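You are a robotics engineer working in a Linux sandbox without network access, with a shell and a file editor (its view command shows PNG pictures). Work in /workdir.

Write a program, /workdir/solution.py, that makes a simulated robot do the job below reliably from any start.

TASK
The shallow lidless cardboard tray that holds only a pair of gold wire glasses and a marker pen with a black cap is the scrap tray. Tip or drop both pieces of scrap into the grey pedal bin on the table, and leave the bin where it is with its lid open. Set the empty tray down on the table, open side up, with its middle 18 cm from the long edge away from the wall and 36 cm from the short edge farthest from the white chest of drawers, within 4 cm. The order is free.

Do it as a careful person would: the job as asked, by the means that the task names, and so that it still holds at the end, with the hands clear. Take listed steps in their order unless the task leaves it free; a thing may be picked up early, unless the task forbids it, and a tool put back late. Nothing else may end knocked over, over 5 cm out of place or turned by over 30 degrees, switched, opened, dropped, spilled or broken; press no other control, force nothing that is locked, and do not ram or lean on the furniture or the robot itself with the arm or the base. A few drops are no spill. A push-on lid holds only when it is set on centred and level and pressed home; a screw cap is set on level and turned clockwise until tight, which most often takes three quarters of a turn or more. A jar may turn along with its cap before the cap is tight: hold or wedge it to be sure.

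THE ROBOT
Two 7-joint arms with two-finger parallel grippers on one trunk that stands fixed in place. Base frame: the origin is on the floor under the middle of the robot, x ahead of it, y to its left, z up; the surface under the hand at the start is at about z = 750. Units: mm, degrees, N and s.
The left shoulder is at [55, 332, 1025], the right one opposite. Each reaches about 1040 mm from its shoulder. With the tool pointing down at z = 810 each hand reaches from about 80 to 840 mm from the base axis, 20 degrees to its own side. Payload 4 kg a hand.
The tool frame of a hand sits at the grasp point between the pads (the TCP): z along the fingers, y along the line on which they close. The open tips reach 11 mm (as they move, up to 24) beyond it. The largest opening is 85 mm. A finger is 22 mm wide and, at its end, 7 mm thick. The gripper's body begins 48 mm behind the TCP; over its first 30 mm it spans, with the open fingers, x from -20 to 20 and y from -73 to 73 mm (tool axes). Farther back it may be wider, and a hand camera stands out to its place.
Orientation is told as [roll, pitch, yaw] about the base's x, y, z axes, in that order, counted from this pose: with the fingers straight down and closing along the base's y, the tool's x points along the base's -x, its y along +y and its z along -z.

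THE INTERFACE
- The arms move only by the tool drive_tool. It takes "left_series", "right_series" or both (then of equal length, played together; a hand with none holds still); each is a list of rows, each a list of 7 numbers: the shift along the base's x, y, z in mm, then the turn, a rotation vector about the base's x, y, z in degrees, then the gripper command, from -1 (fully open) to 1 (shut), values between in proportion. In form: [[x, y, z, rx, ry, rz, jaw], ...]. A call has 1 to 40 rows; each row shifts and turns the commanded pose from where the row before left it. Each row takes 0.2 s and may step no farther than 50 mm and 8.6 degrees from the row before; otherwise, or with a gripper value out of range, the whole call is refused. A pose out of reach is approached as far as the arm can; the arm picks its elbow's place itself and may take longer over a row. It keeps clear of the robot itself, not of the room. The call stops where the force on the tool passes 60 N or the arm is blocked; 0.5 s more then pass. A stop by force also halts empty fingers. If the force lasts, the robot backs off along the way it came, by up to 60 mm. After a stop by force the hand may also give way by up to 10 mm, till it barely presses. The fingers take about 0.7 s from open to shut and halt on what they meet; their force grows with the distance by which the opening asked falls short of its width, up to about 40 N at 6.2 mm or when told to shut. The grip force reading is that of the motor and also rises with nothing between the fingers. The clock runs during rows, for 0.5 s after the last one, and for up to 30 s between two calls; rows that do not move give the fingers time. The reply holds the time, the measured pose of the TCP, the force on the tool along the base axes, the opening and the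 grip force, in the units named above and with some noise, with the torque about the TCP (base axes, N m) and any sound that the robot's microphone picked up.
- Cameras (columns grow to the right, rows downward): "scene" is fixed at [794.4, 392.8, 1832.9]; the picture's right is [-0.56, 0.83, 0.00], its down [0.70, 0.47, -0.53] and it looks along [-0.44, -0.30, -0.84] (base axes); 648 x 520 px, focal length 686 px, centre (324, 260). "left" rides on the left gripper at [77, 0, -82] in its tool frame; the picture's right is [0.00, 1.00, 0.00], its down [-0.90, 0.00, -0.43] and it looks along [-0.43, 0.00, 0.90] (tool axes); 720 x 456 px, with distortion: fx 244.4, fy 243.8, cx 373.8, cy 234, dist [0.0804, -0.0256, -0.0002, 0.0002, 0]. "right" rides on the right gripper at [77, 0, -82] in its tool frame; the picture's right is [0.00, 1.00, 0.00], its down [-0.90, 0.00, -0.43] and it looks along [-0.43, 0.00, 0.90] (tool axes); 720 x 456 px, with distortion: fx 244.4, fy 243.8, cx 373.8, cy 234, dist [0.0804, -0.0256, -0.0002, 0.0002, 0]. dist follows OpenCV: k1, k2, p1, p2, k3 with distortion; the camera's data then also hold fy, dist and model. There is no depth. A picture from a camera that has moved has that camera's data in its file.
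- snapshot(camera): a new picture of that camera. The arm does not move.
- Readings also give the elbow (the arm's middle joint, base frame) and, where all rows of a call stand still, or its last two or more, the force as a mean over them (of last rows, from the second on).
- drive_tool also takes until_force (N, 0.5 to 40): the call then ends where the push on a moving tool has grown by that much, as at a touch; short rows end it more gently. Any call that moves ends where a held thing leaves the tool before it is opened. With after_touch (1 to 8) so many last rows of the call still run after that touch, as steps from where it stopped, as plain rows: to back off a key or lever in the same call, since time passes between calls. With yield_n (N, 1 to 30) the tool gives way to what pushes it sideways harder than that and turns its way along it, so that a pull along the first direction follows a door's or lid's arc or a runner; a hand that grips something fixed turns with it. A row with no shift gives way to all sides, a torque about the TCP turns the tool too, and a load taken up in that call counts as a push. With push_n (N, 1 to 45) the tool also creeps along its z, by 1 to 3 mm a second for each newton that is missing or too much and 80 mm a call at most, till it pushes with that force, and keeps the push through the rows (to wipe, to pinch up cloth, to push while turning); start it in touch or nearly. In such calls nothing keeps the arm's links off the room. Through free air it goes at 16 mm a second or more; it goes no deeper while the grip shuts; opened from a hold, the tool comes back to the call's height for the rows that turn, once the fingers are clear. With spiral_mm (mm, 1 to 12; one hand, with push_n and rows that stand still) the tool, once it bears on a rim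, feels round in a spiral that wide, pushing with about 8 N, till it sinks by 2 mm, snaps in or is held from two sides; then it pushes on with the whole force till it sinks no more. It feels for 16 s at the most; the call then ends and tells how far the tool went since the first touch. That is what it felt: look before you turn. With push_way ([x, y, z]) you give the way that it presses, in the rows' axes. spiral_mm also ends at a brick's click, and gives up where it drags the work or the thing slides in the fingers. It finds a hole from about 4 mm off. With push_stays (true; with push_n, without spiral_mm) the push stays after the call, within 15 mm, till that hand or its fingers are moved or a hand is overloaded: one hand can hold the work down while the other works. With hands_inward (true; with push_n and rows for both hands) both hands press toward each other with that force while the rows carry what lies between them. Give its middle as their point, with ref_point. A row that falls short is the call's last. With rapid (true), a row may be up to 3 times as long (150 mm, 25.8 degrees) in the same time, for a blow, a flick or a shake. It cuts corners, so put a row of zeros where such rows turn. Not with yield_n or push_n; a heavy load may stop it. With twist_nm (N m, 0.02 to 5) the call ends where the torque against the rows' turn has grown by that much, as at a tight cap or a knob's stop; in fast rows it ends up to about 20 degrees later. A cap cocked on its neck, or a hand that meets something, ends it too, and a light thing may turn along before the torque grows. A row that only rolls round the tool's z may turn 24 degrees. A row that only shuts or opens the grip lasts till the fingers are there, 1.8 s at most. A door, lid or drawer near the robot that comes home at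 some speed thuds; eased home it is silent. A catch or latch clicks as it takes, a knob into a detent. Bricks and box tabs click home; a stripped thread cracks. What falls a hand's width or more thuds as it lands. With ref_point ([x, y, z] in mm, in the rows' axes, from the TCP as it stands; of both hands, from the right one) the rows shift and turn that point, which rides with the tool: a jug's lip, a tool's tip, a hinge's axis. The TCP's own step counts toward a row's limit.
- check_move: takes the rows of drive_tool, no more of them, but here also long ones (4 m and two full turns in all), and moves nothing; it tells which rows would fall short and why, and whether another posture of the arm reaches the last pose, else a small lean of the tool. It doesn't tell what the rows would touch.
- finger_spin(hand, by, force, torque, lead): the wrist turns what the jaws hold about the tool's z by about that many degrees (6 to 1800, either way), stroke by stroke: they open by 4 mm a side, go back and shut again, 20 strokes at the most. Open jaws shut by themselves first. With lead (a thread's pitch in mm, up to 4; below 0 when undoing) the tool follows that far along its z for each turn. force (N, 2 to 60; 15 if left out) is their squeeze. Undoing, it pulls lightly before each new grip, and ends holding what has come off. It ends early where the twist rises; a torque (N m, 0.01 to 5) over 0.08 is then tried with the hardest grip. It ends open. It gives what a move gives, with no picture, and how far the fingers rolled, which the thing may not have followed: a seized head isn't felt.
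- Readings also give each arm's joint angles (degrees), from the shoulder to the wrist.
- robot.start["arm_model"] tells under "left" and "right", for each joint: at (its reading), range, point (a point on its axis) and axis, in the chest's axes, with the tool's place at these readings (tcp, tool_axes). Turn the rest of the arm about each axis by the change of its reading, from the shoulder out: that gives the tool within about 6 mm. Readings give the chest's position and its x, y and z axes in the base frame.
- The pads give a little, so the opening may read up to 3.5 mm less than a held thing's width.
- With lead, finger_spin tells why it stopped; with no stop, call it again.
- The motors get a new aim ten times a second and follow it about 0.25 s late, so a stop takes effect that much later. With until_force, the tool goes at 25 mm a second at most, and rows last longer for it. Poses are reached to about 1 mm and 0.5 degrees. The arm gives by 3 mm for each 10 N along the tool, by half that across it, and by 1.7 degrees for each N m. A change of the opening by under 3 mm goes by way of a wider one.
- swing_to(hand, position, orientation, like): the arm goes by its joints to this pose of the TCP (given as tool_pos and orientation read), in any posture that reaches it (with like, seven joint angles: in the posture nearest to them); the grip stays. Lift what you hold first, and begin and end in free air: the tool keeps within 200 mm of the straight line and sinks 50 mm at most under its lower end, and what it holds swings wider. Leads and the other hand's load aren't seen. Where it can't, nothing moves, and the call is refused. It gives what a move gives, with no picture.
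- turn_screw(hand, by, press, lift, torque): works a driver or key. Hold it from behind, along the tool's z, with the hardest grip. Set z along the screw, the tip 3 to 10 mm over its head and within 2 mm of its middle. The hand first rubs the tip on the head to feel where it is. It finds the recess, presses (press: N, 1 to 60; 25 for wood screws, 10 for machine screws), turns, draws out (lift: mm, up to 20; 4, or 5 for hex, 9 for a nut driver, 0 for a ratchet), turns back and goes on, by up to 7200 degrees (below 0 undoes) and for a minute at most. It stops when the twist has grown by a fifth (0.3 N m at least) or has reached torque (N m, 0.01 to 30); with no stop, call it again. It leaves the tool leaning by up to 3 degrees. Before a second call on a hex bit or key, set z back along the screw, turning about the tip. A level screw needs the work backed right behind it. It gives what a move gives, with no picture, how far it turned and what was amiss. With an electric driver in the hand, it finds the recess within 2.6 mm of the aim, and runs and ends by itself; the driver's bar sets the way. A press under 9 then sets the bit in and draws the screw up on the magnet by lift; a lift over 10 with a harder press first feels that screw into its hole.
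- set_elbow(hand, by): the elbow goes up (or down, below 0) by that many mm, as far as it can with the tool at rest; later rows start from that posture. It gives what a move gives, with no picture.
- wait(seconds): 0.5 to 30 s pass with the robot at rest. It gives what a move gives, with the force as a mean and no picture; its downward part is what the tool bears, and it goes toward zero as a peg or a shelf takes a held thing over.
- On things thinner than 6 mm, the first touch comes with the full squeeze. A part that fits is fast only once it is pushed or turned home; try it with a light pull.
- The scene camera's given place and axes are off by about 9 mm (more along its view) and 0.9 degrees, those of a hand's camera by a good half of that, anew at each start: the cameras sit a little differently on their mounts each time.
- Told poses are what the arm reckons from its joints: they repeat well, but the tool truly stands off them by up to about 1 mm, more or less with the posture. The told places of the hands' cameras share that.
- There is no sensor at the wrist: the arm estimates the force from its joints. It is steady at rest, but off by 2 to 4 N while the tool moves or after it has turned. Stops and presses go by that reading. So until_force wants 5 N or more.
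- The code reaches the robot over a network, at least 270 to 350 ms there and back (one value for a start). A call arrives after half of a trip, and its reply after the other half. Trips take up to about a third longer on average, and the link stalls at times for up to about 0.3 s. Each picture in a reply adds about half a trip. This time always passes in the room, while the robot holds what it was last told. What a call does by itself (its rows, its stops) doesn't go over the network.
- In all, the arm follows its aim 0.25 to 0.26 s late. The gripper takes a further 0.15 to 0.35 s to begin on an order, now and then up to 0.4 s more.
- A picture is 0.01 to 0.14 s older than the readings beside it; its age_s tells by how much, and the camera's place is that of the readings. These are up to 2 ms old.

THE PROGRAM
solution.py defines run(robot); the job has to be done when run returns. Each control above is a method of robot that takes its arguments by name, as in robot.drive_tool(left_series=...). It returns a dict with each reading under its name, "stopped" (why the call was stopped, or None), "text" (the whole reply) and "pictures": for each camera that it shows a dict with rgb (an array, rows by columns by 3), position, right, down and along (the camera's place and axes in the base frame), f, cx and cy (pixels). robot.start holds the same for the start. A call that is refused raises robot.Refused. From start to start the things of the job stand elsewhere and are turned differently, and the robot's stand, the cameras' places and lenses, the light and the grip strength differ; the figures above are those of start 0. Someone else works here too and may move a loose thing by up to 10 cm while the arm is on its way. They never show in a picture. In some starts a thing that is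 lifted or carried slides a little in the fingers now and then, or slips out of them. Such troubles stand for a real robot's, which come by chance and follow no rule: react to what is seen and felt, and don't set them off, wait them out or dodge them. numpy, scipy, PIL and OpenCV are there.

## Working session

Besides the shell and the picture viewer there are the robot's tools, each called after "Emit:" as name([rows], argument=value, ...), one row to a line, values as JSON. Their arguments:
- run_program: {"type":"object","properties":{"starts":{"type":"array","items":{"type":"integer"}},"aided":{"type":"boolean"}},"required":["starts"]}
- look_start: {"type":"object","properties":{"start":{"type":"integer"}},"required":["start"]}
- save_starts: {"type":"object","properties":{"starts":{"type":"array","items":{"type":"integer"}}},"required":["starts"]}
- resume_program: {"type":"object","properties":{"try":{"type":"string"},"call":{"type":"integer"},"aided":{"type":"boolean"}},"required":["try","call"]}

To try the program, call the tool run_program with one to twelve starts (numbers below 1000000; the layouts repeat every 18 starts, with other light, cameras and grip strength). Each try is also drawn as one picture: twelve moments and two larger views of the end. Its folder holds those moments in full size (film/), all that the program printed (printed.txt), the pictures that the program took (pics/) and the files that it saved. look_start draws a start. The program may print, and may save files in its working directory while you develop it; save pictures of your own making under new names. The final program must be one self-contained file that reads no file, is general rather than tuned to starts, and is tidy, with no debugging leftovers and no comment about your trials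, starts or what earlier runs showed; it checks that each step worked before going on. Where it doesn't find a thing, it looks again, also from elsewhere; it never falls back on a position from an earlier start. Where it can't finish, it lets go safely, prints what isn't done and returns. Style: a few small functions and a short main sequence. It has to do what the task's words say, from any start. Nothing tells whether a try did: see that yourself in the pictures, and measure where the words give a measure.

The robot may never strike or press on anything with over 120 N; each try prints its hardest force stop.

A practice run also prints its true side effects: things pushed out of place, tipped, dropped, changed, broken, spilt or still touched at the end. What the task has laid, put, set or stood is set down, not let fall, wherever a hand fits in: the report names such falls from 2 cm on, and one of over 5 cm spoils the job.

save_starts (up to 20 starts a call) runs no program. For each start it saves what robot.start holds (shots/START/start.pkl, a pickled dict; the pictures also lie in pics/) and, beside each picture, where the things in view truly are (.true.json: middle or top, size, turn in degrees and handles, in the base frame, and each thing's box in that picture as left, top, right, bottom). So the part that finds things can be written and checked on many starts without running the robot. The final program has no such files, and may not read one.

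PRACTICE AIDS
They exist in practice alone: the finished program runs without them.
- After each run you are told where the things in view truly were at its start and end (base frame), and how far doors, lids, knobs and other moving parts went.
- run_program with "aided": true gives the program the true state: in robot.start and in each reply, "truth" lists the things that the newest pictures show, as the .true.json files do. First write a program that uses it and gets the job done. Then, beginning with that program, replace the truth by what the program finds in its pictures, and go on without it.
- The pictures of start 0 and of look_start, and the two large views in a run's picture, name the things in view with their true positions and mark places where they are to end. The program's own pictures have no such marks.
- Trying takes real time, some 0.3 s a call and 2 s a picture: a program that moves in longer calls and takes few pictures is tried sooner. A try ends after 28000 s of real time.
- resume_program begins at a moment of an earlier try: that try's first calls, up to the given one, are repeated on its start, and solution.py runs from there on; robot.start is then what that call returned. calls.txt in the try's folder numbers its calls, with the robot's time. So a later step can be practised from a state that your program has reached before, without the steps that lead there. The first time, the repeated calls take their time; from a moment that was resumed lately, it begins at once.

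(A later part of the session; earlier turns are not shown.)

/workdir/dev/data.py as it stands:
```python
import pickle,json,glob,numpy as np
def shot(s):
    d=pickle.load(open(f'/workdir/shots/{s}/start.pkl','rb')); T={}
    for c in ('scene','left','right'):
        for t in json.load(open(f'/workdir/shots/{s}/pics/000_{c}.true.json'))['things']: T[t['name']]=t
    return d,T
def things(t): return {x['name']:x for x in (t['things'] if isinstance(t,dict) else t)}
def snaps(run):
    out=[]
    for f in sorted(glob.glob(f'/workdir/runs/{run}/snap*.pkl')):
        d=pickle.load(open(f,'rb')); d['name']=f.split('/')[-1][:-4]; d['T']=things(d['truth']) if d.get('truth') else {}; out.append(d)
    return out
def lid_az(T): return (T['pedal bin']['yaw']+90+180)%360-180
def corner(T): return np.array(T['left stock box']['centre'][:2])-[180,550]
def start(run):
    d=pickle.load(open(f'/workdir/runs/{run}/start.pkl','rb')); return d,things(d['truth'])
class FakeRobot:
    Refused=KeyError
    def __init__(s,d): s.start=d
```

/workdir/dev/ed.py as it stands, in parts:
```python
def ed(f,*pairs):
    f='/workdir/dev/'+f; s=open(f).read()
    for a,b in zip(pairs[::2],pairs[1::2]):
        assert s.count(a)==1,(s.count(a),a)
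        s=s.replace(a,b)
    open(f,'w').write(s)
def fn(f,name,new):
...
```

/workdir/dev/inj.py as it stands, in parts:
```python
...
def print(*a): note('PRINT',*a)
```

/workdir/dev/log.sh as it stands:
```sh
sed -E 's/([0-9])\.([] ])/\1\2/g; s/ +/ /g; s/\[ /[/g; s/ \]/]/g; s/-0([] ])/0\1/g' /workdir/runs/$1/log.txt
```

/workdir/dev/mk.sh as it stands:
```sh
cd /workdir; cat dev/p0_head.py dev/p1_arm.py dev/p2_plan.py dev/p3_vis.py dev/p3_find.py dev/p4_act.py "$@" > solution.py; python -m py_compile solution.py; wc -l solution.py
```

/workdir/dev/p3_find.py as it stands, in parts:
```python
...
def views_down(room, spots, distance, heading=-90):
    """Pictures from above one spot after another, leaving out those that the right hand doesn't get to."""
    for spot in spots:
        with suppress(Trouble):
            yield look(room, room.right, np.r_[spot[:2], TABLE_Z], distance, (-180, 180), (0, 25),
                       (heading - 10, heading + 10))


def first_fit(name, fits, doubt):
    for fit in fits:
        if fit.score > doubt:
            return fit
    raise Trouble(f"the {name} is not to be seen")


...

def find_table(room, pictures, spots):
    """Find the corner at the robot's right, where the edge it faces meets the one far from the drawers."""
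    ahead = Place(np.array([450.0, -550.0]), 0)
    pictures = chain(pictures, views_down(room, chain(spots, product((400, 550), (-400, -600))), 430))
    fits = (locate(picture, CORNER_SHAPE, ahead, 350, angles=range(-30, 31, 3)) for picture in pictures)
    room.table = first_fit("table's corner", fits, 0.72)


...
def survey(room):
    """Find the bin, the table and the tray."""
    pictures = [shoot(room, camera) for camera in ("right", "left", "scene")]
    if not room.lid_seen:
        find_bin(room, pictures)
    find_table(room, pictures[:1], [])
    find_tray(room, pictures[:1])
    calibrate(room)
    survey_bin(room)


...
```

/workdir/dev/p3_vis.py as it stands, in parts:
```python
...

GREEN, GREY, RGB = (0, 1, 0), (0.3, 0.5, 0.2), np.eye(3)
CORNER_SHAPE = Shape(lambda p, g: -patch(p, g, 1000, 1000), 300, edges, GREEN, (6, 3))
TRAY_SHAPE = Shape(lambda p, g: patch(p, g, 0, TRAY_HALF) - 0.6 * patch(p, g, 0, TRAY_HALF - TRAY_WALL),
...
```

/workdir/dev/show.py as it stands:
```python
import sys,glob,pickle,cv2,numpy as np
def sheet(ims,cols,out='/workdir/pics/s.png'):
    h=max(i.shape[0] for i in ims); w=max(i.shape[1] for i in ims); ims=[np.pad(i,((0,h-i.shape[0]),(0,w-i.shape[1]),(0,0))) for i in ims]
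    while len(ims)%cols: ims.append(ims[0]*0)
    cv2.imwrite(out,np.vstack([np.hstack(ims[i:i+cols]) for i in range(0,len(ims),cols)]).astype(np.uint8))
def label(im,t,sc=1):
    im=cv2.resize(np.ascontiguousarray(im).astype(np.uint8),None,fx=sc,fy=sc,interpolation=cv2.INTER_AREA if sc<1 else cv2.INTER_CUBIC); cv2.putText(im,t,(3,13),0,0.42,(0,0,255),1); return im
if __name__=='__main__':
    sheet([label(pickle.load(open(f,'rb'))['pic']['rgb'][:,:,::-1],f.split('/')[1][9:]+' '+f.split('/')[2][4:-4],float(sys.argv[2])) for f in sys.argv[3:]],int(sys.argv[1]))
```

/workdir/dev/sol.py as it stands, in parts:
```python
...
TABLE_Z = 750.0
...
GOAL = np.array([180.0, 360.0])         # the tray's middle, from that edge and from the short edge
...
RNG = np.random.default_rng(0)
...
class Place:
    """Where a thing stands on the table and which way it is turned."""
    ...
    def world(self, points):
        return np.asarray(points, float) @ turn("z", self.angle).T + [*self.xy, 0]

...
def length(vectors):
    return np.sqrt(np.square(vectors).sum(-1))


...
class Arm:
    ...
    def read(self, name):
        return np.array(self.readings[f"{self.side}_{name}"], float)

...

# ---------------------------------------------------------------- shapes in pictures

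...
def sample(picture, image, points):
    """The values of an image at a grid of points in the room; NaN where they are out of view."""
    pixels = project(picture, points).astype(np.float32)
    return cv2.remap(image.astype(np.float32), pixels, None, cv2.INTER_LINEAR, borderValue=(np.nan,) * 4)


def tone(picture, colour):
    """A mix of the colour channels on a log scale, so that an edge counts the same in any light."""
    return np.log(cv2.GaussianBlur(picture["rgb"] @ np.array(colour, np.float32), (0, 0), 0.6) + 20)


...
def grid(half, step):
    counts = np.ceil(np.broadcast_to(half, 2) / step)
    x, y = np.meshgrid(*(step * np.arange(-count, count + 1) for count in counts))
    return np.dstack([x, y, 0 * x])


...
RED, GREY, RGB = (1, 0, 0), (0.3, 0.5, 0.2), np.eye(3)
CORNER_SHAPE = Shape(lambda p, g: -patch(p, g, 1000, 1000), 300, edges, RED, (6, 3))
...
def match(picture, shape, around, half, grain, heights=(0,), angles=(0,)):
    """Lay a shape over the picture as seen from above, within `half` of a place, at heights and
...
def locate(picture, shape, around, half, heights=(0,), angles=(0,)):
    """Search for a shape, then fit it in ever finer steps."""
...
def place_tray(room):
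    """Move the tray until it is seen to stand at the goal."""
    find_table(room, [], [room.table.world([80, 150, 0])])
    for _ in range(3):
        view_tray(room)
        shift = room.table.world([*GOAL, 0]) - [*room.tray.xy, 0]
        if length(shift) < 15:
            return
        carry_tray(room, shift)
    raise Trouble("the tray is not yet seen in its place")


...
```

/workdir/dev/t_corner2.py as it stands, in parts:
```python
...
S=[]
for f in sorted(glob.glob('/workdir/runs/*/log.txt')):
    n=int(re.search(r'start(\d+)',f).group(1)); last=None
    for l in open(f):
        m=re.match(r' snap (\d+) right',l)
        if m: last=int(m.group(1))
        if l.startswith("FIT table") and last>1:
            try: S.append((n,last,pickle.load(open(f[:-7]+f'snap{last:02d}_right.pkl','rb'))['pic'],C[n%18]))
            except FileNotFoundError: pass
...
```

Emit:
run_program(starts=[216,217,229,230,232,233,222,225,223,226,219,220], aided=true)

```text
start 216: the program ran to its end; ended at 321 s after 104 calls; force stops 0; side effects: none; picture: runs/016_start216/film.png
truly, at the start (base frame, mm): gold wire glasses middle [417.0, -52.0, 766.0], turned -90.0 degrees; marker pen middle [575.0, -64.0, 762.0], turned -93.0 degrees; left stock box middle [480.0, -50.0, 779.0], turned -90.0 degrees; packing table top [745.0, 50.0, 750.0], turned -90.0 degrees; pedal bin lid middle [618.0, 315.0, 1224.0], turned to 94.0 degrees (shut 0.0, open 94.0); pedal bin middle [474.0, 280.0, 922.0], turned -76.0 degrees; pedal middle [328.0, 244.0, 789.0], turned to -0.0 degrees (shut 0.0, open 6.0)
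truly, at the end (base frame, mm): left stock box middle [479.0, -236.0, 779.0], turned -90.0 degrees; packing table top [745.0, 50.0, 750.0], turned -90.0 degrees; pedal bin lid middle [618.0, 315.0, 1224.0], turned to 94.0 degrees (shut 0.0, open 94.0)
truly, parts that move: pedal bin lid turns from 0 (shut) to 94 (open) degrees: 94 at the start, 94 to 94 on the way, 94 at the end; pedal turns from 0 (shut) to 6 (open) degrees: -0 at the start, -0 to -0 on the way, -0 at the end; right temple arm turns from 88 (shut) to 0 (open) degrees: 87.6 at the start, 0 to 87.6 on the way, 0 at the end; left temple arm turns from 85 (shut) to 0 (open) degrees: 85 at the start, -0 to 85 on the way, -0 at the end; left temple arm turns from 85 (shut) to 0 (open) degrees: 85 at the start, 85 to 85 on the way, 85 at the end; left temple arm turns from 85 (shut) to 0 (open) degrees: -0 at the start, -0 to -0 on the way, -0 at the end; right temple arm turns from 88 (shut) to 0 (open) degrees: 87.6 at the start, 87.6 to 87.7 on the way, 87.7 at the end; right temple arm turns from 88 (shut) to 0 (open) degrees: 0 at the start, 0 to 0 on the way, 0 at the end

start 217: the program ran to its end; ended at 386 s after 124 calls; force stops 0; side effects: none; picture: runs/016_start217/film.png
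truly, at the start (base frame, mm): gold wire glasses middle [417.0, -2.0, 766.0], turned -90.0 degrees; marker pen middle [575.0, -14.0, 762.0], turned -93.0 degrees; left stock box middle [480.0, 0.0, 779.0], turned -90.0 degrees; packing table top [745.0, 100.0, 750.0], turned -90.0 degrees; pedal bin lid middle [553.0, 173.0, 1224.0], turned to 94.0 degrees (shut 0.0, open 94.0); pedal bin middle [459.0, 287.0, 922.0], turned -140.0 degrees; pedal middle [363.0, 402.0, 789.0], turned to -0.0 degrees (shut 0.0, open 6.0)
truly, at the end (base frame, mm): left stock box middle [482.0, -189.0, 779.0], turned -90.0 degrees; packing table top [745.0, 100.0, 750.0], turned -90.0 degrees
truly, parts that move: pedal bin lid turns from 0 (shut) to 94 (open) degrees: 94 at the start, 94 to 94 on the way, 94 at the end; pedal turns from 0 (shut) to 6 (open) degrees: -0 at the start, -0 to -0 on the way, -0 at the end; right temple arm turns from 88 (shut) to 0 (open) degrees: 87.6 at the start, 0 to 87.7 on the way, 0 at the end; left temple arm turns from 85 (shut) to 0 (open) degrees: 85 at the start, 85 to 85 on the way, 85 at the end; left temple arm turns from 85 (shut) to 0 (open) degrees: -0 at the start, -0 to -0 on the way, -0 at the end; right temple arm turns from 88 (shut) to 0 (open) degrees: 87.6 at the start, 87.6 to 87.6 on the way, 87.6 at the end; right temple arm turns from 88 (shut) to 0 (open) degrees: 0 at the start, 0 to 0 on the way, 0 at the end; corner tab turns from 0 (shut) to 90 (open) degrees: 0 at the start, 0 to 0 on the way, 0 at the end
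place_tray: the tray is not to be seen

start 229: the program ran to its end; ended at 303 s after 108 calls; force stops 0; side effects: none; picture: runs/016_start229/film.png
truly, at the start (base frame, mm): gold wire glasses middle [467.0, -52.0, 766.0], turned -90.0 degrees; bin top [547.0, 222.0, 774.0], turned 17.0 degrees; marker pen middle [625.0, -64.0, 762.0], turned -93.0 degrees; left stock box middle [530.0, -50.0, 779.0], turned -90.0 degrees; packing table top [795.0, 50.0, 750.0], turned -90.0 degrees; pedal bin lid middle [504.0, 364.0, 1224.0], turned to 94.0 degrees (shut 0.0, open 94.0); pedal bin middle [547.0, 222.0, 922.0], turned 17.0 degrees; pedal middle [590.0, 78.0, 789.0], turned to -0.0 degrees (shut 0.0, open 6.0); box near end wall middle [746.0, 216.0, 806.0], turned to 3.0 degrees (shut 0.0, open 90.0); corner tab middle [741.0, 169.0, 807.0], turned to 5.0 degrees (shut 0.0, open 90.0); box near end wall middle [745.0, 214.0, 803.0], turned to 0.0 degrees (shut 0.0, open 90.0); corner tab middle [741.0, 167.0, 804.0], turned to 0.0 degrees (shut 0.0, open 90.0); corner tab middle [754.0, 262.0, 805.0], turned to 0.0 degrees (shut 0.0, open 90.0); lid ear middle [762.0, 307.0, 804.0], turned to 0.0 degrees (shut 0.0, open 90.0)
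truly, at the end (base frame, mm): left stock box middle [531.0, -235.0, 779.0], turned -90.0 degrees; packing table top [795.0, 50.0, 750.0], turned -90.0 degrees; pedal bin lid middle [504.0, 364.0, 1224.0], turned to 94.0 degrees (shut 0.0, open 94.0)
truly, parts that move: pedal bin lid turns from 0 (shut) to 94 (open) degrees: 94 at the start, 94 to 94 on the way, 94 at the end; pedal turns from 0 (shut) to 6 (open) degrees: -0 at the start, -0 to -0 on the way, -0 at the end; box near end wall turns from 0 (shut) to 90 (open) degrees: 3 at the start, 3 to 3 on the way, 3 at the end; corner tab turns from 0 (shut) to 90 (open) degrees: 5 at the start, 0 to 5 on the way, 5 at the end; box near end wall turns from 0 (shut) to 90 (open) degrees: 0 at the start, 0 to 0 on the way, 0 at the end; corner tab turns from 0 (shut) to 90 (open) degrees: 0 at the start, 0 to 0 on the way, 0 at the end; lid ear turns from 0 (shut) to 90 (open) degrees: 0 at the start, 0 to 0 on the way, 0 at the end; right temple arm turns from 88 (shut) to 0 (open) degrees: 87.6 at the start, 87.6 to 87.6 on the way, 87.6 at the end

start 230: the program ran to its end; ended at 323 s after 106 calls; force stops 0; side effects: none; picture: runs/016_start230/film.png
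truly, at the start (base frame, mm): gold wire glasses middle [467.0, -52.0, 766.0], turned -90.0 degrees; bin top [515.0, 268.0, 774.0], turned 60.0 degrees; marker pen middle [625.0, -64.0, 762.0], turned -93.0 degrees; left stock box middle [530.0, -50.0, 779.0], turned -90.0 degrees; packing table top [795.0, 50.0, 750.0], turned -90.0 degrees; pedal bin lid middle [387.0, 341.0, 1224.0], turned to 94.0 degrees (shut 0.0, open 94.0); pedal bin middle [515.0, 268.0, 922.0], turned 60.0 degrees; pedal middle [645.0, 194.0, 789.0], turned to -0.0 degrees (shut 0.0, open 6.0); box near end wall middle [746.0, 216.0, 806.0], turned to 3.0 degrees (shut 0.0, open 90.0); corner tab middle [741.0, 169.0, 807.0], turned to 5.0 degrees (shut 0.0, open 90.0); box near end wall middle [745.0, 214.0, 803.0], turned to 0.0 degrees (shut 0.0, open 90.0); corner tab middle [741.0, 167.0, 804.0], turned to 0.0 degrees (shut 0.0, open 90.0); corner tab middle [754.0, 262.0, 805.0], turned to 0.0 degrees (shut 0.0, open 90.0); corner tab middle [753.0, 260.0, 803.0], turned to 0.0 degrees (shut 0.0, open 90.0); lid ear middle [762.0, 307.0, 804.0], turned to 0.0 degrees (shut 0.0, open 90.0)
truly, at the end (base frame, mm): gold wire glasses middle [460.0, 320.0, 794.0], turned -143.0 degrees; left stock box middle [529.0, -237.0, 779.0], turned -90.0 degrees; packing table top [795.0, 50.0, 750.0], turned -90.0 degrees; pedal bin lid middle [387.0, 341.0, 1224.0], turned to 94.0 degrees (shut 0.0, open 94.0)
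truly, parts that move: pedal bin lid turns from 0 (shut) to 94 (open) degrees: 94 at the start, 94 to 94 on the way, 94 at the end; pedal turns from 0 (shut) to 6 (open) degrees: -0 at the start, -0 to -0 on the way, -0 at the end; box near end wall turns from 0 (shut) to 90 (open) degrees: 3 at the start, 3 to 3 on the way, 3 at the end; corner tab turns from 0 (shut) to 90 (open) degrees: 5 at the start, 0 to 5 on the way, 5 at the end; box near end wall turns from 0 (shut) to 90 (open) degrees: 0 at the start, 0 to 0 on the way, 0 at the end; corner tab turns from 0 (shut) to 90 (open) degrees: 0 at the start, 0 to 0 on the way, 0 at the end; lid ear turns from 0 (shut) to 90 (open) degrees: 0 at the start, 0 to 0 on the way, 0 at the end; right temple arm turns from 88 (shut) to 0 (open) degrees: 87.6 at the start, 0 to 87.7 on the way, 0 at the end

start 232: the program ran to its end; ended at 296 s after 105 calls; force stops 0; side effects: none; picture: runs/016_start232/film.png
truly, at the start (base frame, mm): gold wire glasses middle [367.0, -2.0, 766.0], turned -90.0 degrees; bin top [431.0, 344.0, 774.0], turned -20.0 degrees; marker pen middle [525.0, -14.0, 762.0], turned -93.0 degrees; left stock box middle [430.0, 0.0, 779.0], turned -90.0 degrees; packing table top [695.0, 100.0, 750.0], turned -90.0 degrees; pedal bin lid middle [480.0, 483.0, 1224.0], turned to 94.0 degrees (shut 0.0, open 94.0); pedal bin middle [431.0, 344.0, 922.0], turned -20.0 degrees; pedal middle [381.0, 203.0, 789.0], turned to -0.0 degrees (shut 0.0, open 6.0); box near end wall middle [646.0, 266.0, 806.0], turned to 3.0 degrees (shut 0.0, open 90.0); corner tab middle [654.0, 312.0, 805.0], turned to 0.0 degrees (shut 0.0, open 90.0); box near end wall middle [645.0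, 264.0, 803.0], turned to 0.0 degrees (shut 0.0, open 90.0); corner tab middle [641.0, 219.0, 807.0], turned to 5.0 degrees (shut 0.0, open 90.0); lid ear middle [662.0, 357.0, 804.0], turned to 0.0 degrees (shut 0.0, open 90.0); corner tab middle [641.0, 217.0, 804.0], turned to 0.0 degrees (shut 0.0, open 90.0)
truly, at the end (base frame, mm): left stock box middle [428.0, -188.0, 779.0], turned -90.0 degrees; packing table top [695.0, 100.0, 750.0], turned -90.0 degrees; pedal bin lid middle [480.0, 483.0, 1224.0], turned to 94.0 degrees (shut 0.0, open 94.0)
truly, parts that move: pedal bin lid turns from 0 (shut) to 94 (open) degrees: 94 at the start, 94 to 94 on the way, 94 at the end; pedal turns from 0 (shut) to 6 (open) degrees: -0 at the start, -0 to -0 on the way, -0 at the end; box near end wall turns from 0 (shut) to 90 (open) degrees: 3 at the start, 3 to 3 on the way, 3 at the end; corner tab turns from 0 (shut) to 90 (open) degrees: 0 at the start, 0 to 5 on the way, 5 at the end; box near end wall turns from 0 (shut) to 90 (open) degrees: 0 at the start, 0 to 0 on the way, 0 at the end; lid ear turns from 0 (shut) to 90 (open) degrees: 0 at the start, 0 to 0 on the way, 0 at the end; corner tab turns from 0 (shut) to 90 (open) degrees: 0 at the start, 0 to 0 on the way, 0 at the end; right temple arm turns from 88 (shut) to 0 (open) degrees: 87.6 at the start, 0 to 87.7 on the way, 0 at the end

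start 233: the program ran to its end; ended at 300 s after 98 calls; force stops 0; side effects: none; picture: runs/016_start233/film.png
truly, at the start (base frame, mm): gold wire glasses middle [367.0, -52.0, 766.0], turned -90.0 degrees; bin top [438.0, 280.0, 774.0], turned -107.0 degrees; marker pen middle [525.0, -64.0, 762.0], turned -93.0 degrees; left stock box middle [430.0, -50.0, 779.0], turned -90.0 degrees; packing table top [695.0, 50.0, 750.0], turned -90.0 degrees; pedal bin lid middle [579.0, 236.0, 1224.0], turned to 94.0 degrees (shut 0.0, open 94.0); pedal bin middle [438.0, 280.0, 922.0], turned -107.0 degrees; pedal middle [295.0, 325.0, 789.0], turned to -0.0 degrees (shut 0.0, open 6.0); corner tab middle [654.0, 262.0, 805.0], turned to 0.0 degrees (shut 0.0, open 90.0); lid ear middle [662.0, 307.0, 804.0], turned to 0.0 degrees (shut 0.0, open 90.0); box near end wall middle [646.0, 216.0, 806.0], turned to 3.0 degrees (shut 0.0, open 90.0); box near end wall middle [645.0, 214.0, 803.0], turned to 0.0 degrees (shut 0.0, open 90.0)
truly, at the end (base frame, mm): left stock box middle [428.0, -238.0, 779.0], turned -90.0 degrees; packing table top [695.0, 50.0, 750.0], turned -90.0 degrees
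truly, parts that move: pedal bin lid turns from 0 (shut) to 94 (open) degrees: 94 at the start, 94 to 94 on the way, 94 at the end; pedal turns from 0 (shut) to 6 (open) degrees: -0 at the start, -0 to -0 on the way, -0 at the end; corner tab turns from 0 (shut) to 90 (open) degrees: 0 at the start, 0 to 5 on the way, 5 at the end; lid ear turns from 0 (shut) to 90 (open) degrees: 0 at the start, 0 to 0 on the way, 0 at the end; box near end wall turns from 0 (shut) to 90 (open) degrees: 3 at the start, 3 to 3 on the way, 3 at the end; box near end wall turns from 0 (shut) to 90 (open) degrees: 0 at the start, 0 to 0 on the way, 0 at the end; right temple arm turns from 88 (shut) to 0 (open) degrees: 87.6 at the start, 0 to 87.6 on the way, 0 at the end; left temple arm turns from 85 (shut) to 0 (open) degrees: 85 at the start, -0 to 85 on the way, -0 at the end

start 222: the program ran to its end; ended at 312 s after 104 calls; force stops 0; side effects: none; picture: runs/016_start222/film.png
truly, at the start (base frame, mm): gold wire glasses middle [467.0, -102.0, 766.0], turned -90.0 degrees; marker pen middle [625.0, -114.0, 762.0], turned -93.0 degrees; left stock box middle [530.0, -100.0, 779.0], turned -90.0 degrees; pedal bin lid middle [628.0, 284.0, 1224.0], turned to 94.0 degrees (shut 0.0, open 94.0); pedal bin middle [480.0, 282.0, 922.0], turned -89.0 degrees; pedal middle [330.0, 280.0, 789.0], turned to -0.0 degrees (shut 0.0, open 6.0)
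truly, at the end (base frame, mm): left stock box middle [534.0, -289.0, 779.0], turned -90.0 degrees; pedal bin lid middle [628.0, 284.0, 1224.0], turned to 94.0 degrees (shut 0.0, open 94.0)
truly, parts that move: pedal bin lid turns from 0 (shut) to 94 (open) degrees: 94 at the start, 94 to 94 on the way, 94 at the end; pedal turns from 0 (shut) to 6 (open) degrees: -0 at the start, -0 to -0 on the way, -0 at the end; left temple arm turns from 85 (shut) to 0 (open) degrees: 85 at the start, 85 to 85 on the way, 85 at the end; right temple arm turns from 88 (shut) to 0 (open) degrees: 87.6 at the start, 87.6 to 87.6 on the way, 87.6 at the end; left temple arm turns from 85 (shut) to 0 (open) degrees: -0 at the start, -0 to -0 on the way, -0 at the end; right temple arm turns from 88 (shut) to 0 (open) degrees: 0 at the start, 0 to 0 on the way, 0 at the end; corner tab turns from 0 (shut) to 90 (open) degrees: 5 at the start, 5 to 5 on the way, 5 at the end; box near end wall turns from 0 (shut) to 90 (open) degrees: 3 at the start, 3 to 3 on the way, 3 at the end

start 225: the program ran to its end; ended at 309 s after 105 calls; force stops 0; side effects: none; picture: runs/016_start225/film.png
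truly, at the start (base frame, mm): gold wire glasses middle [417.0, -102.0, 766.0], turned -90.0 degrees; bin top [436.0, 262.0, 774.0], turned 11.0 degrees; marker pen middle [575.0, -114.0, 762.0], turned -93.0 degrees; left stock box middle [480.0, -100.0, 779.0], turned -90.0 degrees; packing table top [745.0, 0.0, 750.0], turned -90.0 degrees; pedal bin lid middle [408.0, 407.0, 1224.0], turned to 94.0 degrees (shut 0.0, open 94.0); pedal bin middle [436.0, 262.0, 922.0], turned 11.0 degrees; pedal middle [465.0, 115.0, 789.0], turned to -0.0 degrees (shut 0.0, open 6.0); box near end wall middle [696.0, 166.0, 806.0], turned to 3.0 degrees (shut 0.0, open 90.0); corner tab middle [704.0, 212.0, 805.0], turned to 0.0 degrees (shut 0.0, open 90.0); box near end wall middle [695.0, 164.0, 803.0], turned to 0.0 degrees (shut 0.0, open 90.0); lid ear middle [712.0, 257.0, 804.0], turned to 0.0 degrees (shut 0.0, open 90.0); corner tab middle [691.0, 119.0, 807.0], turned to 5.0 degrees (shut 0.0, open 90.0); corner tab middle [691.0, 117.0, 804.0], turned to 0.0 degrees (shut 0.0, open 90.0); lid ear middle [696.0, 416.0, 814.0], turned to 90.0 degrees (shut 0.0, open 90.0); left temple arm middle [427.0, -106.0, 755.0], turned to 85.0 degrees (shut 85.0, open 0.0)
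truly, at the end (base frame, mm): left stock box middle [477.0, -289.0, 779.0], turned -90.0 degrees; packing table top [745.0, 0.0, 750.0], turned -90.0 degrees; pedal bin lid middle [408.0, 407.0, 1224.0], turned to 94.0 degrees (shut 0.0, open 94.0)
truly, parts that move: pedal bin lid turns from 0 (shut) to 94 (open) degrees: 94 at the start, 94 to 94 on the way, 94 at the end; pedal turns from 0 (shut) to 6 (open) degrees: -0 at the start, -0 to -0 on the way, -0 at the end; box near end wall turns from 0 (shut) to 90 (open) degrees: 3 at the start, 3 to 3 on the way, 3 at the end; corner tab turns from 0 (shut) to 90 (open) degrees: 0 at the start, 0 to 5 on the way, 5 at the end; box near end wall turns from 0 (shut) to 90 (open) degrees: 0 at the start, 0 to 0 on the way, 0 at the end; lid ear turns from 0 (shut) to 90 (open) degrees: 0 at the start, 0 to 0 on the way, 0 at the end; corner tab turns from 0 (shut) to 90 (open) degrees: 0 at the start, 0 to 0 on the way, 0 at the end; lid ear turns from 0 (shut) to 90 (open) degrees: 90 at the start, 90 to 90 on the way, 90 at the end

start 223: the program ran to its end; ended at 302 s after 107 calls; force stops 0; side effects: none; picture: runs/016_start223/film.png
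truly, at the start (base frame, mm): gold wire glasses middle [467.0, -102.0, 766.0], turned -90.0 degrees; marker pen middle [625.0, -114.0, 762.0], turned -93.0 degrees; left stock box middle [530.0, -100.0, 779.0], turned -90.0 degrees; packing table top [795.0, 0.0, 750.0], turned -90.0 degrees; pedal bin lid middle [601.0, 233.0, 1224.0], turned to 94.0 degrees (shut 0.0, open 94.0); pedal bin middle [454.0, 250.0, 922.0], turned -97.0 degrees; pedal middle [305.0, 267.0, 789.0], turned to -0.0 degrees (shut 0.0, open 6.0)
truly, at the end (base frame, mm): left stock box middle [528.0, -293.0, 779.0], turned -90.0 degrees; packing table top [795.0, 0.0, 750.0], turned -90.0 degrees
truly, parts that move: pedal bin lid turns from 0 (shut) to 94 (open) degrees: 94 at the start, 94 to 94 on the way, 94 at the end; pedal turns from 0 (shut) to 6 (open) degrees: -0 at the start, -0 to -0 on the way, -0 at the end; left temple arm turns from 85 (shut) to 0 (open) degrees: 85 at the start, 85 to 85 on the way, 85 at the end; right temple arm turns from 88 (shut) to 0 (open) degrees: 87.6 at the start, 87.6 to 87.6 on the way, 87.6 at the end; left temple arm turns from 85 (shut) to 0 (open) degrees: -0 at the start, -0 to -0 on the way, -0 at the end; right temple arm turns from 88 (shut) to 0 (open) degrees: 0 at the start, 0 to 0 on the way, 0 at the end; corner tab turns from 0 (shut) to 90 (open) degrees: 5 at the start, 5 to 5 on the way, 5 at the end; box near end wall turns from 0 (shut) to 90 (open) degrees: 3 at the start, 0 to 3 on the way, 3 at the end

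start 226: the program ran to its end; ended at 342 s after 121 calls; force stops 0; side effects: none; picture: runs/016_start226/film.png
truly, at the start (base frame, mm): gold wire glasses middle [417.0, -52.0, 766.0], turned -90.0 degrees; marker pen middle [575.0, -64.0, 762.0], turned -93.0 degrees; left stock box middle [480.0, -50.0, 779.0], turned -90.0 degrees; packing table top [745.0, 50.0, 750.0], turned -90.0 degrees; pedal bin lid middle [590.0, 185.0, 1224.0], turned to 94.0 degrees (shut 0.0, open 94.0); pedal bin middle [454.0, 244.0, 922.0], turned -114.0 degrees; pedal middle [316.0, 304.0, 789.0], turned to -0.0 degrees (shut 0.0, open 6.0)
truly, at the end (base frame, mm): left stock box middle [473.0, -235.0, 779.0], turned -90.0 degrees; packing table top [745.0, 50.0, 750.0], turned -90.0 degrees
truly, parts that move: pedal bin lid turns from 0 (shut) to 94 (open) degrees: 94 at the start, 94 to 94 on the way, 94 at the end; pedal turns from 0 (shut) to 6 (open) degrees: -0 at the start, -0 to -0 on the way, -0 at the end; right temple arm turns from 88 (shut) to 0 (open) degrees: 87.6 at the start, 0 to 87.7 on the way, 0 at the end; left temple arm turns from 85 (shut) to 0 (open) degrees: 85 at the start, -0 to 85 on the way, -0 at the end; left temple arm turns from 85 (shut) to 0 (open) degrees: 85 at the start, 85 to 85 on the way, 85 at the end; left temple arm turns from 85 (shut) to 0 (open) degrees: -0 at the start, -0 to -0 on the way, -0 at the end; right temple arm turns from 88 (shut) to 0 (open) degrees: 87.6 at the start, 87.6 to 87.6 on the way, 87.6 at the end; right temple arm turns from 88 (shut) to 0 (open) degrees: 0 at the start, 0 to 0 on the way, 0 at the end
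discard: the pair of glasses is not in the fingers

start 219: the program ran to its end; ended at 300 s after 99 calls; force stops 0; side effects: none; picture: runs/016_start219/film.png
truly, at the start (base frame, mm): gold wire glasses middle [417.0, -52.0, 766.0], turned -90.0 degrees; bin top [505.0, 301.0, 774.0], turned 97.0 degrees; marker pen middle [575.0, -64.0, 762.0], turned -93.0 degrees; left stock box middle [480.0, -50.0, 779.0], turned -90.0 degrees; packing table top [745.0, 50.0, 750.0], turned -90.0 degrees; pedal bin lid middle [358.0, 284.0, 1224.0], turned to 94.0 degrees (shut 0.0, open 94.0); pedal bin middle [505.0, 301.0, 922.0], turned 97.0 degrees; pedal middle [654.0, 318.0, 789.0], turned to -0.0 degrees (shut 0.0, open 6.0); lid ear middle [712.0, 307.0, 804.0], turned to 0.0 degrees (shut 0.0, open 90.0); corner tab middle [704.0, 262.0, 805.0], turned to 0.0 degrees (shut 0.0, open 90.0); lid ear middle [696.0, 466.0, 814.0], turned to 90.0 degrees (shut 0.0, open 90.0); box near end wall middle [696.0, 216.0, 806.0], turned to 3.0 degrees (shut 0.0, open 90.0); box near end wall middle [695.0, 214.0, 803.0], turned to 0.0 degrees (shut 0.0, open 90.0); corner tab middle [691.0, 169.0, 807.0], turned to 5.0 degrees (shut 0.0, open 90.0); corner tab middle [691.0, 167.0, 804.0], turned to 0.0 degrees (shut 0.0, open 90.0); tuck flap middle [775.0, 470.0, 843.0], turned to 90.0 degrees (shut 0.0, open 105.0)
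truly, at the end (base frame, mm): left stock box middle [479.0, -239.0, 779.0], turned -90.0 degrees; packing table top [745.0, 50.0, 750.0], turned -90.0 degrees; pedal bin lid middle [358.0, 284.0, 1224.0], turned to 94.0 degrees (shut 0.0, open 94.0)
truly, parts that move: pedal bin lid turns from 0 (shut) to 94 (open) degrees: 94 at the start, 94 to 94 on the way, 94 at the end; pedal turns from 0 (shut) to 6 (open) degrees: -0 at the start, -0 to -0 on the way, -0 at the end; lid ear turns from 0 (shut) to 90 (open) degrees: 0 at the start, 0 to 0 on the way, 0 at the end; corner tab turns from 0 (shut) to 90 (open) degrees: 0 at the start, 0 to 5 on the way, 0 at the end; lid ear turns from 0 (shut) to 90 (open) degrees: 90 at the start, 90 to 90 on the way, 90 at the end; box near end wall turns from 0 (shut) to 90 (open) degrees: 3 at the start, 3 to 3 on the way, 3 at the end; box near end wall turns from 0 (shut) to 90 (open) degrees: 0 at the start, 0 to 0 on the way, 0 at the end; corner tab turns from 0 (shut) to 90 (open) degrees: 0 at the start, 0 to 0 on the way, 0 at the end

start 220: the program ran to its end; ended at 335 s after 115 calls; force stops 0; side effects: none; picture: runs/016_start220/film.png
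truly, at the start (base frame, mm): gold wire glasses middle [417.0, -52.0, 766.0], turned -90.0 degrees; marker pen middle [575.0, -64.0, 762.0], turned -93.0 degrees; left stock box middle [480.0, -50.0, 779.0], turned -90.0 degrees; packing table top [745.0, 50.0, 750.0], turned -90.0 degrees; pedal bin lid middle [491.0, 170.0, 1224.0], turned to 94.0 degrees (shut 0.0, open 94.0); pedal bin middle [477.0, 317.0, 922.0], turned -175.0 degrees; pedal middle [463.0, 466.0, 789.0], turned to -0.0 degrees (shut 0.0, open 6.0)
truly, at the end (base frame, mm): left stock box middle [479.0, -237.0, 779.0], turned -90.0 degrees; packing table top [745.0, 50.0, 750.0], turned -90.0 degrees
truly, parts that move: pedal bin lid turns from 0 (shut) to 94 (open) degrees: 94 at the start, 94 to 94 on the way, 94 at the end; pedal turns from 0 (shut) to 6 (open) degrees: -0 at the start, -0 to -0 on the way, -0 at the end; right temple arm turns from 88 (shut) to 0 (open) degrees: 87.6 at the start, 0 to 87.7 on the way, 0 at the end; left temple arm turns from 85 (shut) to 0 (open) degrees: 85 at the start, 85 to 85 on the way, 85 at the end; left temple arm turns from 85 (shut) to 0 (open) degrees: -0 at the start, -0 to -0 on the way, -0 at the end; right temple arm turns from 88 (shut) to 0 (open) degrees: 87.6 at the start, 87.6 to 87.6 on the way, 87.6 at the end; corner tab turns from 0 (shut) to 90 (open) degrees: 0 at the start, 0 to 0 on the way, 0 at the end; corner tab turns from 0 (shut) to 90 (open) degrees: 5 at the start, 5 to 5 on the way, 5 at the end
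```

```bash
cd /workdir && for r in runs/016_*; do echo -n "$(basename $r): $(grep -c thud $r/log.txt) thuds; "; done; echo; bash dev/log.sh 016_start217 | tail -62 | cut -c1-170; echo =====; bash dev/log.sh 016_start226 | grep -B12 -A22 "PRINT" | cut -c1-190
```

```text
016_start216: 2 thuds; 016_start217: 2 thuds; 016_start219: 2 thuds; 016_start220: 2 thuds; 016_start222: 2 thuds; 016_start223: 2 thuds; 016_start225: 2 thuds; 016_start226: 2 thuds; 016_start229: 2 thuds; 016_start230: 2 thuds; 016_start232: 2 thuds; 016_start233: 2 thuds; 
 dr r 231 [426 295 1157] [3 35 -114] F [-1 1 0] w 85.2 heard: thud G[393 335 787 -124 5] M[445 309 783 67 90] T[480 0 779 -90 0]
 sw r 235 [252 152 1229] [6 18 -68] F [-1 -1 0] w 85.2 
 sw r 238 [296 -16 1031] [-7 3 -73] F [0 0 1] w 85.2 
 sw r 240 [493 -59 934] [-2 11 -85] F [-1 0 1] w 85.2 
 snap 25 right
FIT tray [479 0] 0.0 z808 s0.86
FIT_PIECE marker [531 67] 5.2 z765 s0.49
FIT_PIECE pair o [486 67] 1.5 z756 s0.47
 sw r 254 [389 -464 1085] [0 11 -86] F [-2 2 0] w 85.2 
 snap 26 right
FIT table's corner [578 -561] -6.8 z750 s0.73
 sw r 262 [478 -59 935] [0 11 -92] F [0 -2 -1] w 85.2 
 snap 27 right
FIT tray [749 -161] -45.0 z802 s0.17
 sw r 269 [633 -41 1005] [7 12 -90] F [-1 1 -1] w 85.2 
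 sw r 271 [740 -94 1048] [10 12 -95] F [-1 0 0] w 85.2 
 snap 28 right
FIT tray [765 -291] 3.0 z822 s0.20
 sw r 279 [740 -262 1047] [7 16 -96] F [-2 0 0] w 85.2 
 snap 29 right
FIT tray [748 -499] -10.5 z797 s0.29
 sw r 286 [748 10 1034] [12 21 -94] F [0 1 0] w 85.2 
 snap 30 right
FIT tray [778 222] -0.8 z815 s0.26
 sw r 294 [729 -372 1055] [6 8 -95] F [-1 1 -2] w 85.2 
 snap 31 right
FIT tray [778 -331] 5.2 z800 s0.23
 sw r 302 [744 134 1015] [17 26 -90] F [0 2 -1] w 85.2 
 snap 32 right
FIT tray [782 274] -7.5 z809 s0.23
 sw r 309 [800 -203 1029] [14 14 -93] F [-1 0 0] w 85.2 
 sw r 312 [706 -506 1057] [8 6 -96] F [-2 1 -2] w 85.2 
 snap 33 right
FIT tray [717 -417] 82.1 z790 s0.19
PRINT place_tray: the tray is not to be seen
 sw r 318 [655 -472 1085] [3 10 -96] F [-1 1 -1] w 85.2 
 snap 34 right
FIT table's corner [298 -548] -0.4 z750 s0.91
 sw r 324 [634 -256 998] [0 9 -92] F [0 0 -2] w 85.2 
 sw r 326 [488 -62 934] [0 12 -83] F [-2 3 1] w 85.2 
 snap 35 right
FIT tray [479 -1] 0.0 z808 s0.86
 sw r 336 [479 -82 881] [0 0 0] F [1 0 1] w 85.2 
 snap 36 right
 dr r 339 [479 -82 881] [0 0 0] F [1 0 1] w 39.6 
 dr r 340 [478 -81 881] [0 0 0] F [2 -1 1] w 39.6 
 dr r 344 [479 -81 796] [0 0 0] F [0 1 0] w 39.6 
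 dr r 346 [479 -81 796] [0 0 0] F [0 2 0] w 2.7 G[393 335 787 -124 5] M[445 309 783 67 90] T[480 1 779 -90 0]
 dr r 347 [479 -82 808] [0 0 0] F [-2 2 -2] w 2.7 G[393 335 787 -124 5] M[445 309 783 67 90] T[480 0 790 -90 0]
 dr r 351 [480 -270 808] [0 0 0] F [-3 2 -1] w 2.7 G[393 335 787 -124 5] M[445 309 783 67 90] T[481 -189 790 -90 0]
 dr r 354 [480 -271 797] [0 0 0] F [0 1 0] w 2.7 G[393 335 787 -124 5] M[445 309 783 67 90] T[482 -189 779 -90 0]
 dr r 355 [480 -270 797] [0 0 0] F [0 1 1] w 40.0 
 dr r 357 [480 -270 868] [0 0 0] F [0 0 -1] w 40.0 
 sw r 361 [486 -263 921] [3 0 -25] F [2 -2 -1] w 40.0 
 sw r 363 [474 -250 931] [0 3 -54] F [2 0 -2] w 40.0 
 sw r 365 [483 -250 934] [0 11 -89] F [2 2 -1] w 40.0 
 dr r 367 [483 -250 934] [0 11 -88] F [2 1 0] w 85.2 
 snap 37 right
FIT tray [480 -189] 0.0 z808 s0.88
 sw r 376 [426 -289 1035] [-19 6 179] F [2 0 -2] w 85.2 
 sw r 382 [426 -284 1122] [-10 -15 81] F [-1 -2 0] w 85.2 
 sw r 386 [374 -336 1129] [0 0 0] F [1 0 1] w 85.2 
=====
FIT_PIECE pair o [417 -51] 91.1 z772 s1.70
FIT pair of glasses [417 -51] 91.1 z772 s1.70
 sw r 88 [423 -86 862] [-4 0 -89] F [1 2 4] w 85.1 
 snap 14 right
FIT_PIECE pair o [418 -51] 90.4 z770 s1.51
FIT pair of glasses [418 -51] 90.4 z770 s1.51
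 dr r 90 [424 -86 862] [-4 0 -89] F [1 2 4] w 65.1 
HOVER open 65.0 [-34 0 180 0 4] gap 3.8
 dr r 91 [425 -85 862] [-4 0 -90] F [1 2 4] w 65.1 
 dr r 95 [418 -85 777] [-4 0 -90] F [-1 0 0] w 65.1 
 dr r 97 [418 -86 778] [-4 0 -90] F [-1 -1 0] w 47.5 G[418 -51 766 -90 5] M[575 -64 762 -87 90] T[480 -50 779 -90 0]
 dr r 100 [418 -85 840] [-4 0 -90] F [0 0 1] w 0.0 STOP stopped in row 7 (right hand): the held thing left the tool; the comma G[406 -59 766 -80 5] M[575 -64 762 -92 90] T[480 -50 779 -90 0]
PRINT discard: the pair of glasses is not in the fingers
 dr r 101 [419 -86 867] [-4 0 -90] F [0 0 -1] w 0.0 
 snap 15 left
 sw r 105 [478 -110 935] [0 11 -91] F [-1 0 -1] w 0.0 
 dr r 107 [478 -110 935] [0 11 -91] F [-1 0 0] w 84.7 
 snap 16 right
FIT tray [479 -50] 0.4 z808 s0.87
FIT_PIECE marker [574 -58] 91.1 z765 s1.42
FIT_PIECE pair o [406 -58] 100.9 z773 s1.70
FIT pair of glasses [406 -58] 100.9 z773 s1.70
 sw r 118 [425 -89 864] [-8 0 -79] F [1 1 -1] w 84.7 
 snap 17 right
FIT_PIECE pair o [406 -58] 100.1 z769 s1.48
FIT pair of glasses [406 -58] 100.1 z769 s1.48
 dr r 120 [425 -89 864] [-8 0 -79] F [1 1 -1] w 64.9 
HOVER open 65.0 [-34 0 180 0 8] gap 3.3
 dr r 121 [425 -89 864] [-8 0 -80] F [1 1 -1] w 64.9 
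 dr r 126 [412 -92 779] [-8 0 -80] F [-1 -1 0] w 64.9 
 dr r 128 [412 -92 780] [-8 0 -80] F [-1 -1 0] w 47.3 G[405 -59 766 -81 5] M[575 -64 762 -89 90] T[480 -50 779 -90 0]
 dr r 130 [412 -92 879] [-8 0 -80] F [-2 -1 -1] w 47.3 G[406 -58 865 -81 5] M[575 -64 762 -100 90] T[480 -50 779 -90 0]
 snap 18 left
 sw r 136 [415 -53 1131] [14 -1 -102] F [-2 0 0] w 47.3 G[426 -21 1117 -101 25] M[575 -64 762 -100 90] T[480 -50 779 -90 0]
 sw r 139 [350 86 1222] [20 33 -116] F [-1 1 -1] w 46.4 G[371 114 1230 -115 50] M[575 -64 762 -100 90] T[480 -50 779 -90 0]
```

```bash
cd /workdir && python dev/show.py 2 1 runs/016_start217/snap26_right.pkl runs/016_start217/snap34_right.pkl
```

```text
(no output)
```

View /workdir/pics/s.png

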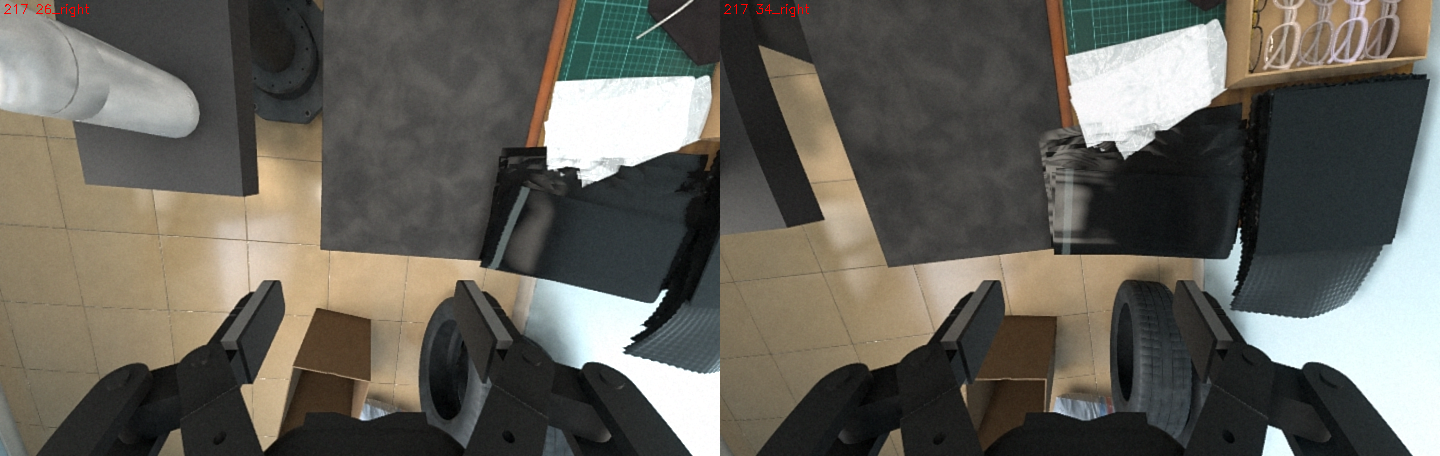

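```bash
cd /workdir/dev && cat > t_corner3.py <<'E'
import glob,pickle,numpy as np,sys,re
from sol import *
import data
np.set_printoptions(precision=2,suppress=True,linewidth=200)
C={s:data.corner(data.shot(s)[1]) for s in range(18)}
S=[(s,1,data.shot(s)[0]['pictures']['right'],C[s]) for s in range(18)]
for f in sorted(glob.glob('/workdir/runs/*/log.txt')):
    n=int(re.search(r'start(\d+)',f).group(1)); last=None
    for l in open(f):
        m=re.match(r' snap (\d+) right',l)
        if m: last=int(m.group(1))
        if l.startswith("FIT table"):
            try: S.append((n,last,pickle.load(open(f[:-7]+f'snap{last:02d}_right.pkl','rb'))['pic'],C[n%18]))
            except FileNotFoundError: pass
print(len(S))
ahead = Place(np.array([450.0, -550.0]), 0)
def clutter(p,fit):
    return np.nanstd(sample(p,tone(p,GREY),fit.world(grid(110,5)+[140,140,TABLE_Z])))
V={'red':replace(CORNER_SHAPE,colour=(1,0,0)),'grey':replace(CORNER_SHAPE,colour=GREY)}
k=sys.argv[1]; sh=V[k]
R=[]
for n,i,p,c in S:
    g=locate(p,sh,ahead,350,angles=range(-30,31,3))
    t=locate(p,sh,Place(c,0),30,angles=range(-3,4,3))
    R.append((n,i,g.score,length(g.xy-c),clutter(p,g),t.score,clutter(p,t),length(t.world([*GOAL,0])[:2]-c-GOAL)))
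R=np.array(R); bad=R[:,3]>30; late=R[:,1]>18
print(k,'good clutter',np.percentile(R[~bad,4],[0,50,90,100]),'bad clutter',np.sort(R[bad,4]))
print('good net',np.sort(R[~bad,2]-R[~bad,4])[:25],(~bad).sum(),'\nbad net',np.sort(R[bad,2]-R[bad,4])[-8:],bad.sum())
print('late local net',np.sort(R[late,5]-R[late,6])[:8],'err',np.percentile(R[late,7],[50,90,100]))
E
python t_corner3.py red > /tmp/a.txt 2>&1 & python t_corner3.py grey > /tmp/b.txt 2>&1; wait; cat /tmp/a.txt /tmp/b.txt
```

```text
numpy/lib/_nanfunctions_impl.py:2015: RuntimeWarning: Degrees of freedom <= 0 for slice.
  var = nanvar(a, axis=axis, dtype=dtype, out=out, ddof=ddof,
153
red good clutter [0.04 0.05 0.06 0.09] bad clutter [0.21 0.23 0.25 0.25 0.25 0.26 0.26 0.26 0.26 0.27 0.28 0.28 0.29 0.3  0.3  0.31 0.32 0.39 0.39 0.39 0.39 0.41 0.41 0.43 0.45 0.48 0.49 0.5  0.52 0.56]
good net [0.56 0.61 0.73 0.74 0.75 0.75 0.75 0.75 0.75 0.76 0.76 0.76 0.77 0.77 0.77 0.77 0.77 0.78 0.78 0.78 0.78 0.78 0.78 0.78 0.78] 123 
bad net [0.25 0.34 0.4  0.44 0.46 0.46 0.48 0.55] 30
late local net [0.65 0.75 0.75 0.75 0.76 0.77 0.77 0.77] err [  2.63   6.14 130.49]
numpy/lib/_nanfunctions_impl.py:2015: RuntimeWarning: Degrees of freedom <= 0 for slice.
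  var = nanvar(a, axis=axis, dtype=dtype, out=out, ddof=ddof,
153
grey good clutter [0.04 0.05 0.06 0.09] bad clutter [0.18 0.19 0.25 0.25 0.29 0.3  0.3  0.3  0.33 0.36 0.37 0.39 0.39 0.39 0.41 0.41 0.43 0.43 0.48 0.5  0.5  0.52 0.56]
good net [0.53 0.53 0.54 0.55 0.56 0.57 0.6  0.6  0.61 0.62 0.67 0.68 0.68 0.69 0.71 0.71 0.72 0.72 0.72 0.73 0.74 0.74 0.74 0.75 0.75] 130 
bad net [0.17 0.19 0.2  0.2  0.2  0.22 0.22 0.25] 23
late local net [0.62 0.73 0.74 0.74 0.75 0.75 0.76 0.76] err [  2.96   6.12 130.49]
```

```bash
cd /workdir/dev && python - <<'E'
from ed import *
ed('p3_vis.py',"GREEN, GREY, RGB = (0, 1, 0), (0.3","GREY, RGB = (0.3","300, edges, GREEN,","300, edges, GREY,")
fn('p3_find.py','find_table','''def fit_corner(picture, around, half):
    """The best fit of a dark corner; it counts for less where the mat within it is not plain."""
    corner = locate(picture, CORNER_SHAPE, around, half, angles=range(-30, 31, 3))
    within = sample(picture, tone(picture, GREY), corner.world(grid(110, 5) + [140, 140, TABLE_Z]))
    return replace(corner, score=corner.score - np.nan_to_num(within).std())


def find_table(room, pictures, around, half):
    """Find the corner at the robot's right, where the edge it faces meets the one far from the drawers."""
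    spots = around.world([(x, y, 0) for x in (80, -50) for y in (150, -50)])
    fits = (fit_corner(picture, around, half) for picture in chain(pictures, views_down(room, spots, 430)))
    room.table = first_fit("table's corner", fits, 0.5)
''')
ed('p3_find.py',"    find_table(room, pictures[:1], [])","    find_table(room, pictures[:1], Place(np.array([450.0, -550.0]), 0), 350)")
ed('p4_act.py',"    find_table(room, [], [room.table.world([80, 150, 0])])","    find_table(room, [], room.table, 50)")
E
cat p0_head.py p1_arm.py p2_plan.py p3_vis.py p3_find.py p4_act.py > sol.py; grep -n -A22 "^def fit_corner" sol.py | head -24
python - <<'E'
import re
s=open('t_corner3.py').read()
s=s[:s.index("def clutter")]+'''
R=[]
for n,i,p,c in S:
    g=fit_corner(p,ahead,350) if i<=18 else fit_corner(p,Place(c+RNG.uniform(-15,15,2),RNG.uniform(-1.5,1.5)),50)
    R.append((n,i,g.score,length(g.xy-c),length(g.world([*GOAL,0])[:2]-c-GOAL)))
R=np.array(R); bad=R[:,3]>30; late=R[:,1]>18
print('good',np.sort(R[~bad,2])[:12],(~bad).sum(),'bad',np.sort(R[bad,2])[-5:],bad.sum())
L=R[late]; print(L[np.argsort(-L[:,4])[:5]])
'''
open('t_corner4.py','w').write(s)
E
python t_corner4.py
```

```text
536:def fit_corner(picture, around, half):
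537-    """The best fit of a dark corner; it counts for less where the mat within it is not plain."""
538-    corner = locate(picture, CORNER_SHAPE, around, half, angles=range(-30, 31, 3))
539-    within = sample(picture, tone(picture, GREY), corner.world(grid(110, 5) + [140, 140, TABLE_Z]))
540-    return replace(corner, score=corner.score - np.nan_to_num(within).std())
541-
542-
543-def find_table(room, pictures, around, half):
544-    """Find the corner at the robot's right, where the edge it faces meets the one far from the drawers."""
545-    spots = around.world([(x, y, 0) for x in (80, -50) for y in (150, -50)])
546-    fits = (fit_corner(picture, around, half) for picture in chain(pictures, views_down(room, spots, 430)))
547-    room.table = first_fit("table's corner", fits, 0.5)
548-
549-
550-def find_tray(room, pictures):
551-    """Find the tray on the mat, in these pictures or from elsewhere."""
552-    pictures = chain(pictures, views_down(room, mat_spots(room, room.right.pose()[0][:2]), 400))
553-    fits = (locate(picture, TRAY_SHAPE, mat_middle(room, TRAY_TOP), MAT / 2, (-9, 0, 9), range(-90, 90, 3))
554-            for picture in pictures)
555-    room.tray = first_fit("tray", fits, 0.45)
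556-
557-
558-def view_tray(room):
153
good [0.53 0.53 0.54 0.55 0.56 0.57 0.6  0.6  0.61 0.62 0.62 0.67] 131 bad [0.2  0.2  0.22 0.22 0.25] 22
[[108.    24.     0.    41.11 238.08]
 [106.    24.     0.    34.53  94.02]
 [107.    24.     0.79   2.52   9.39]
 [217.    26.     0.62   4.28   8.33]
 [102.    24.     0.76   2.51   8.14]]
```

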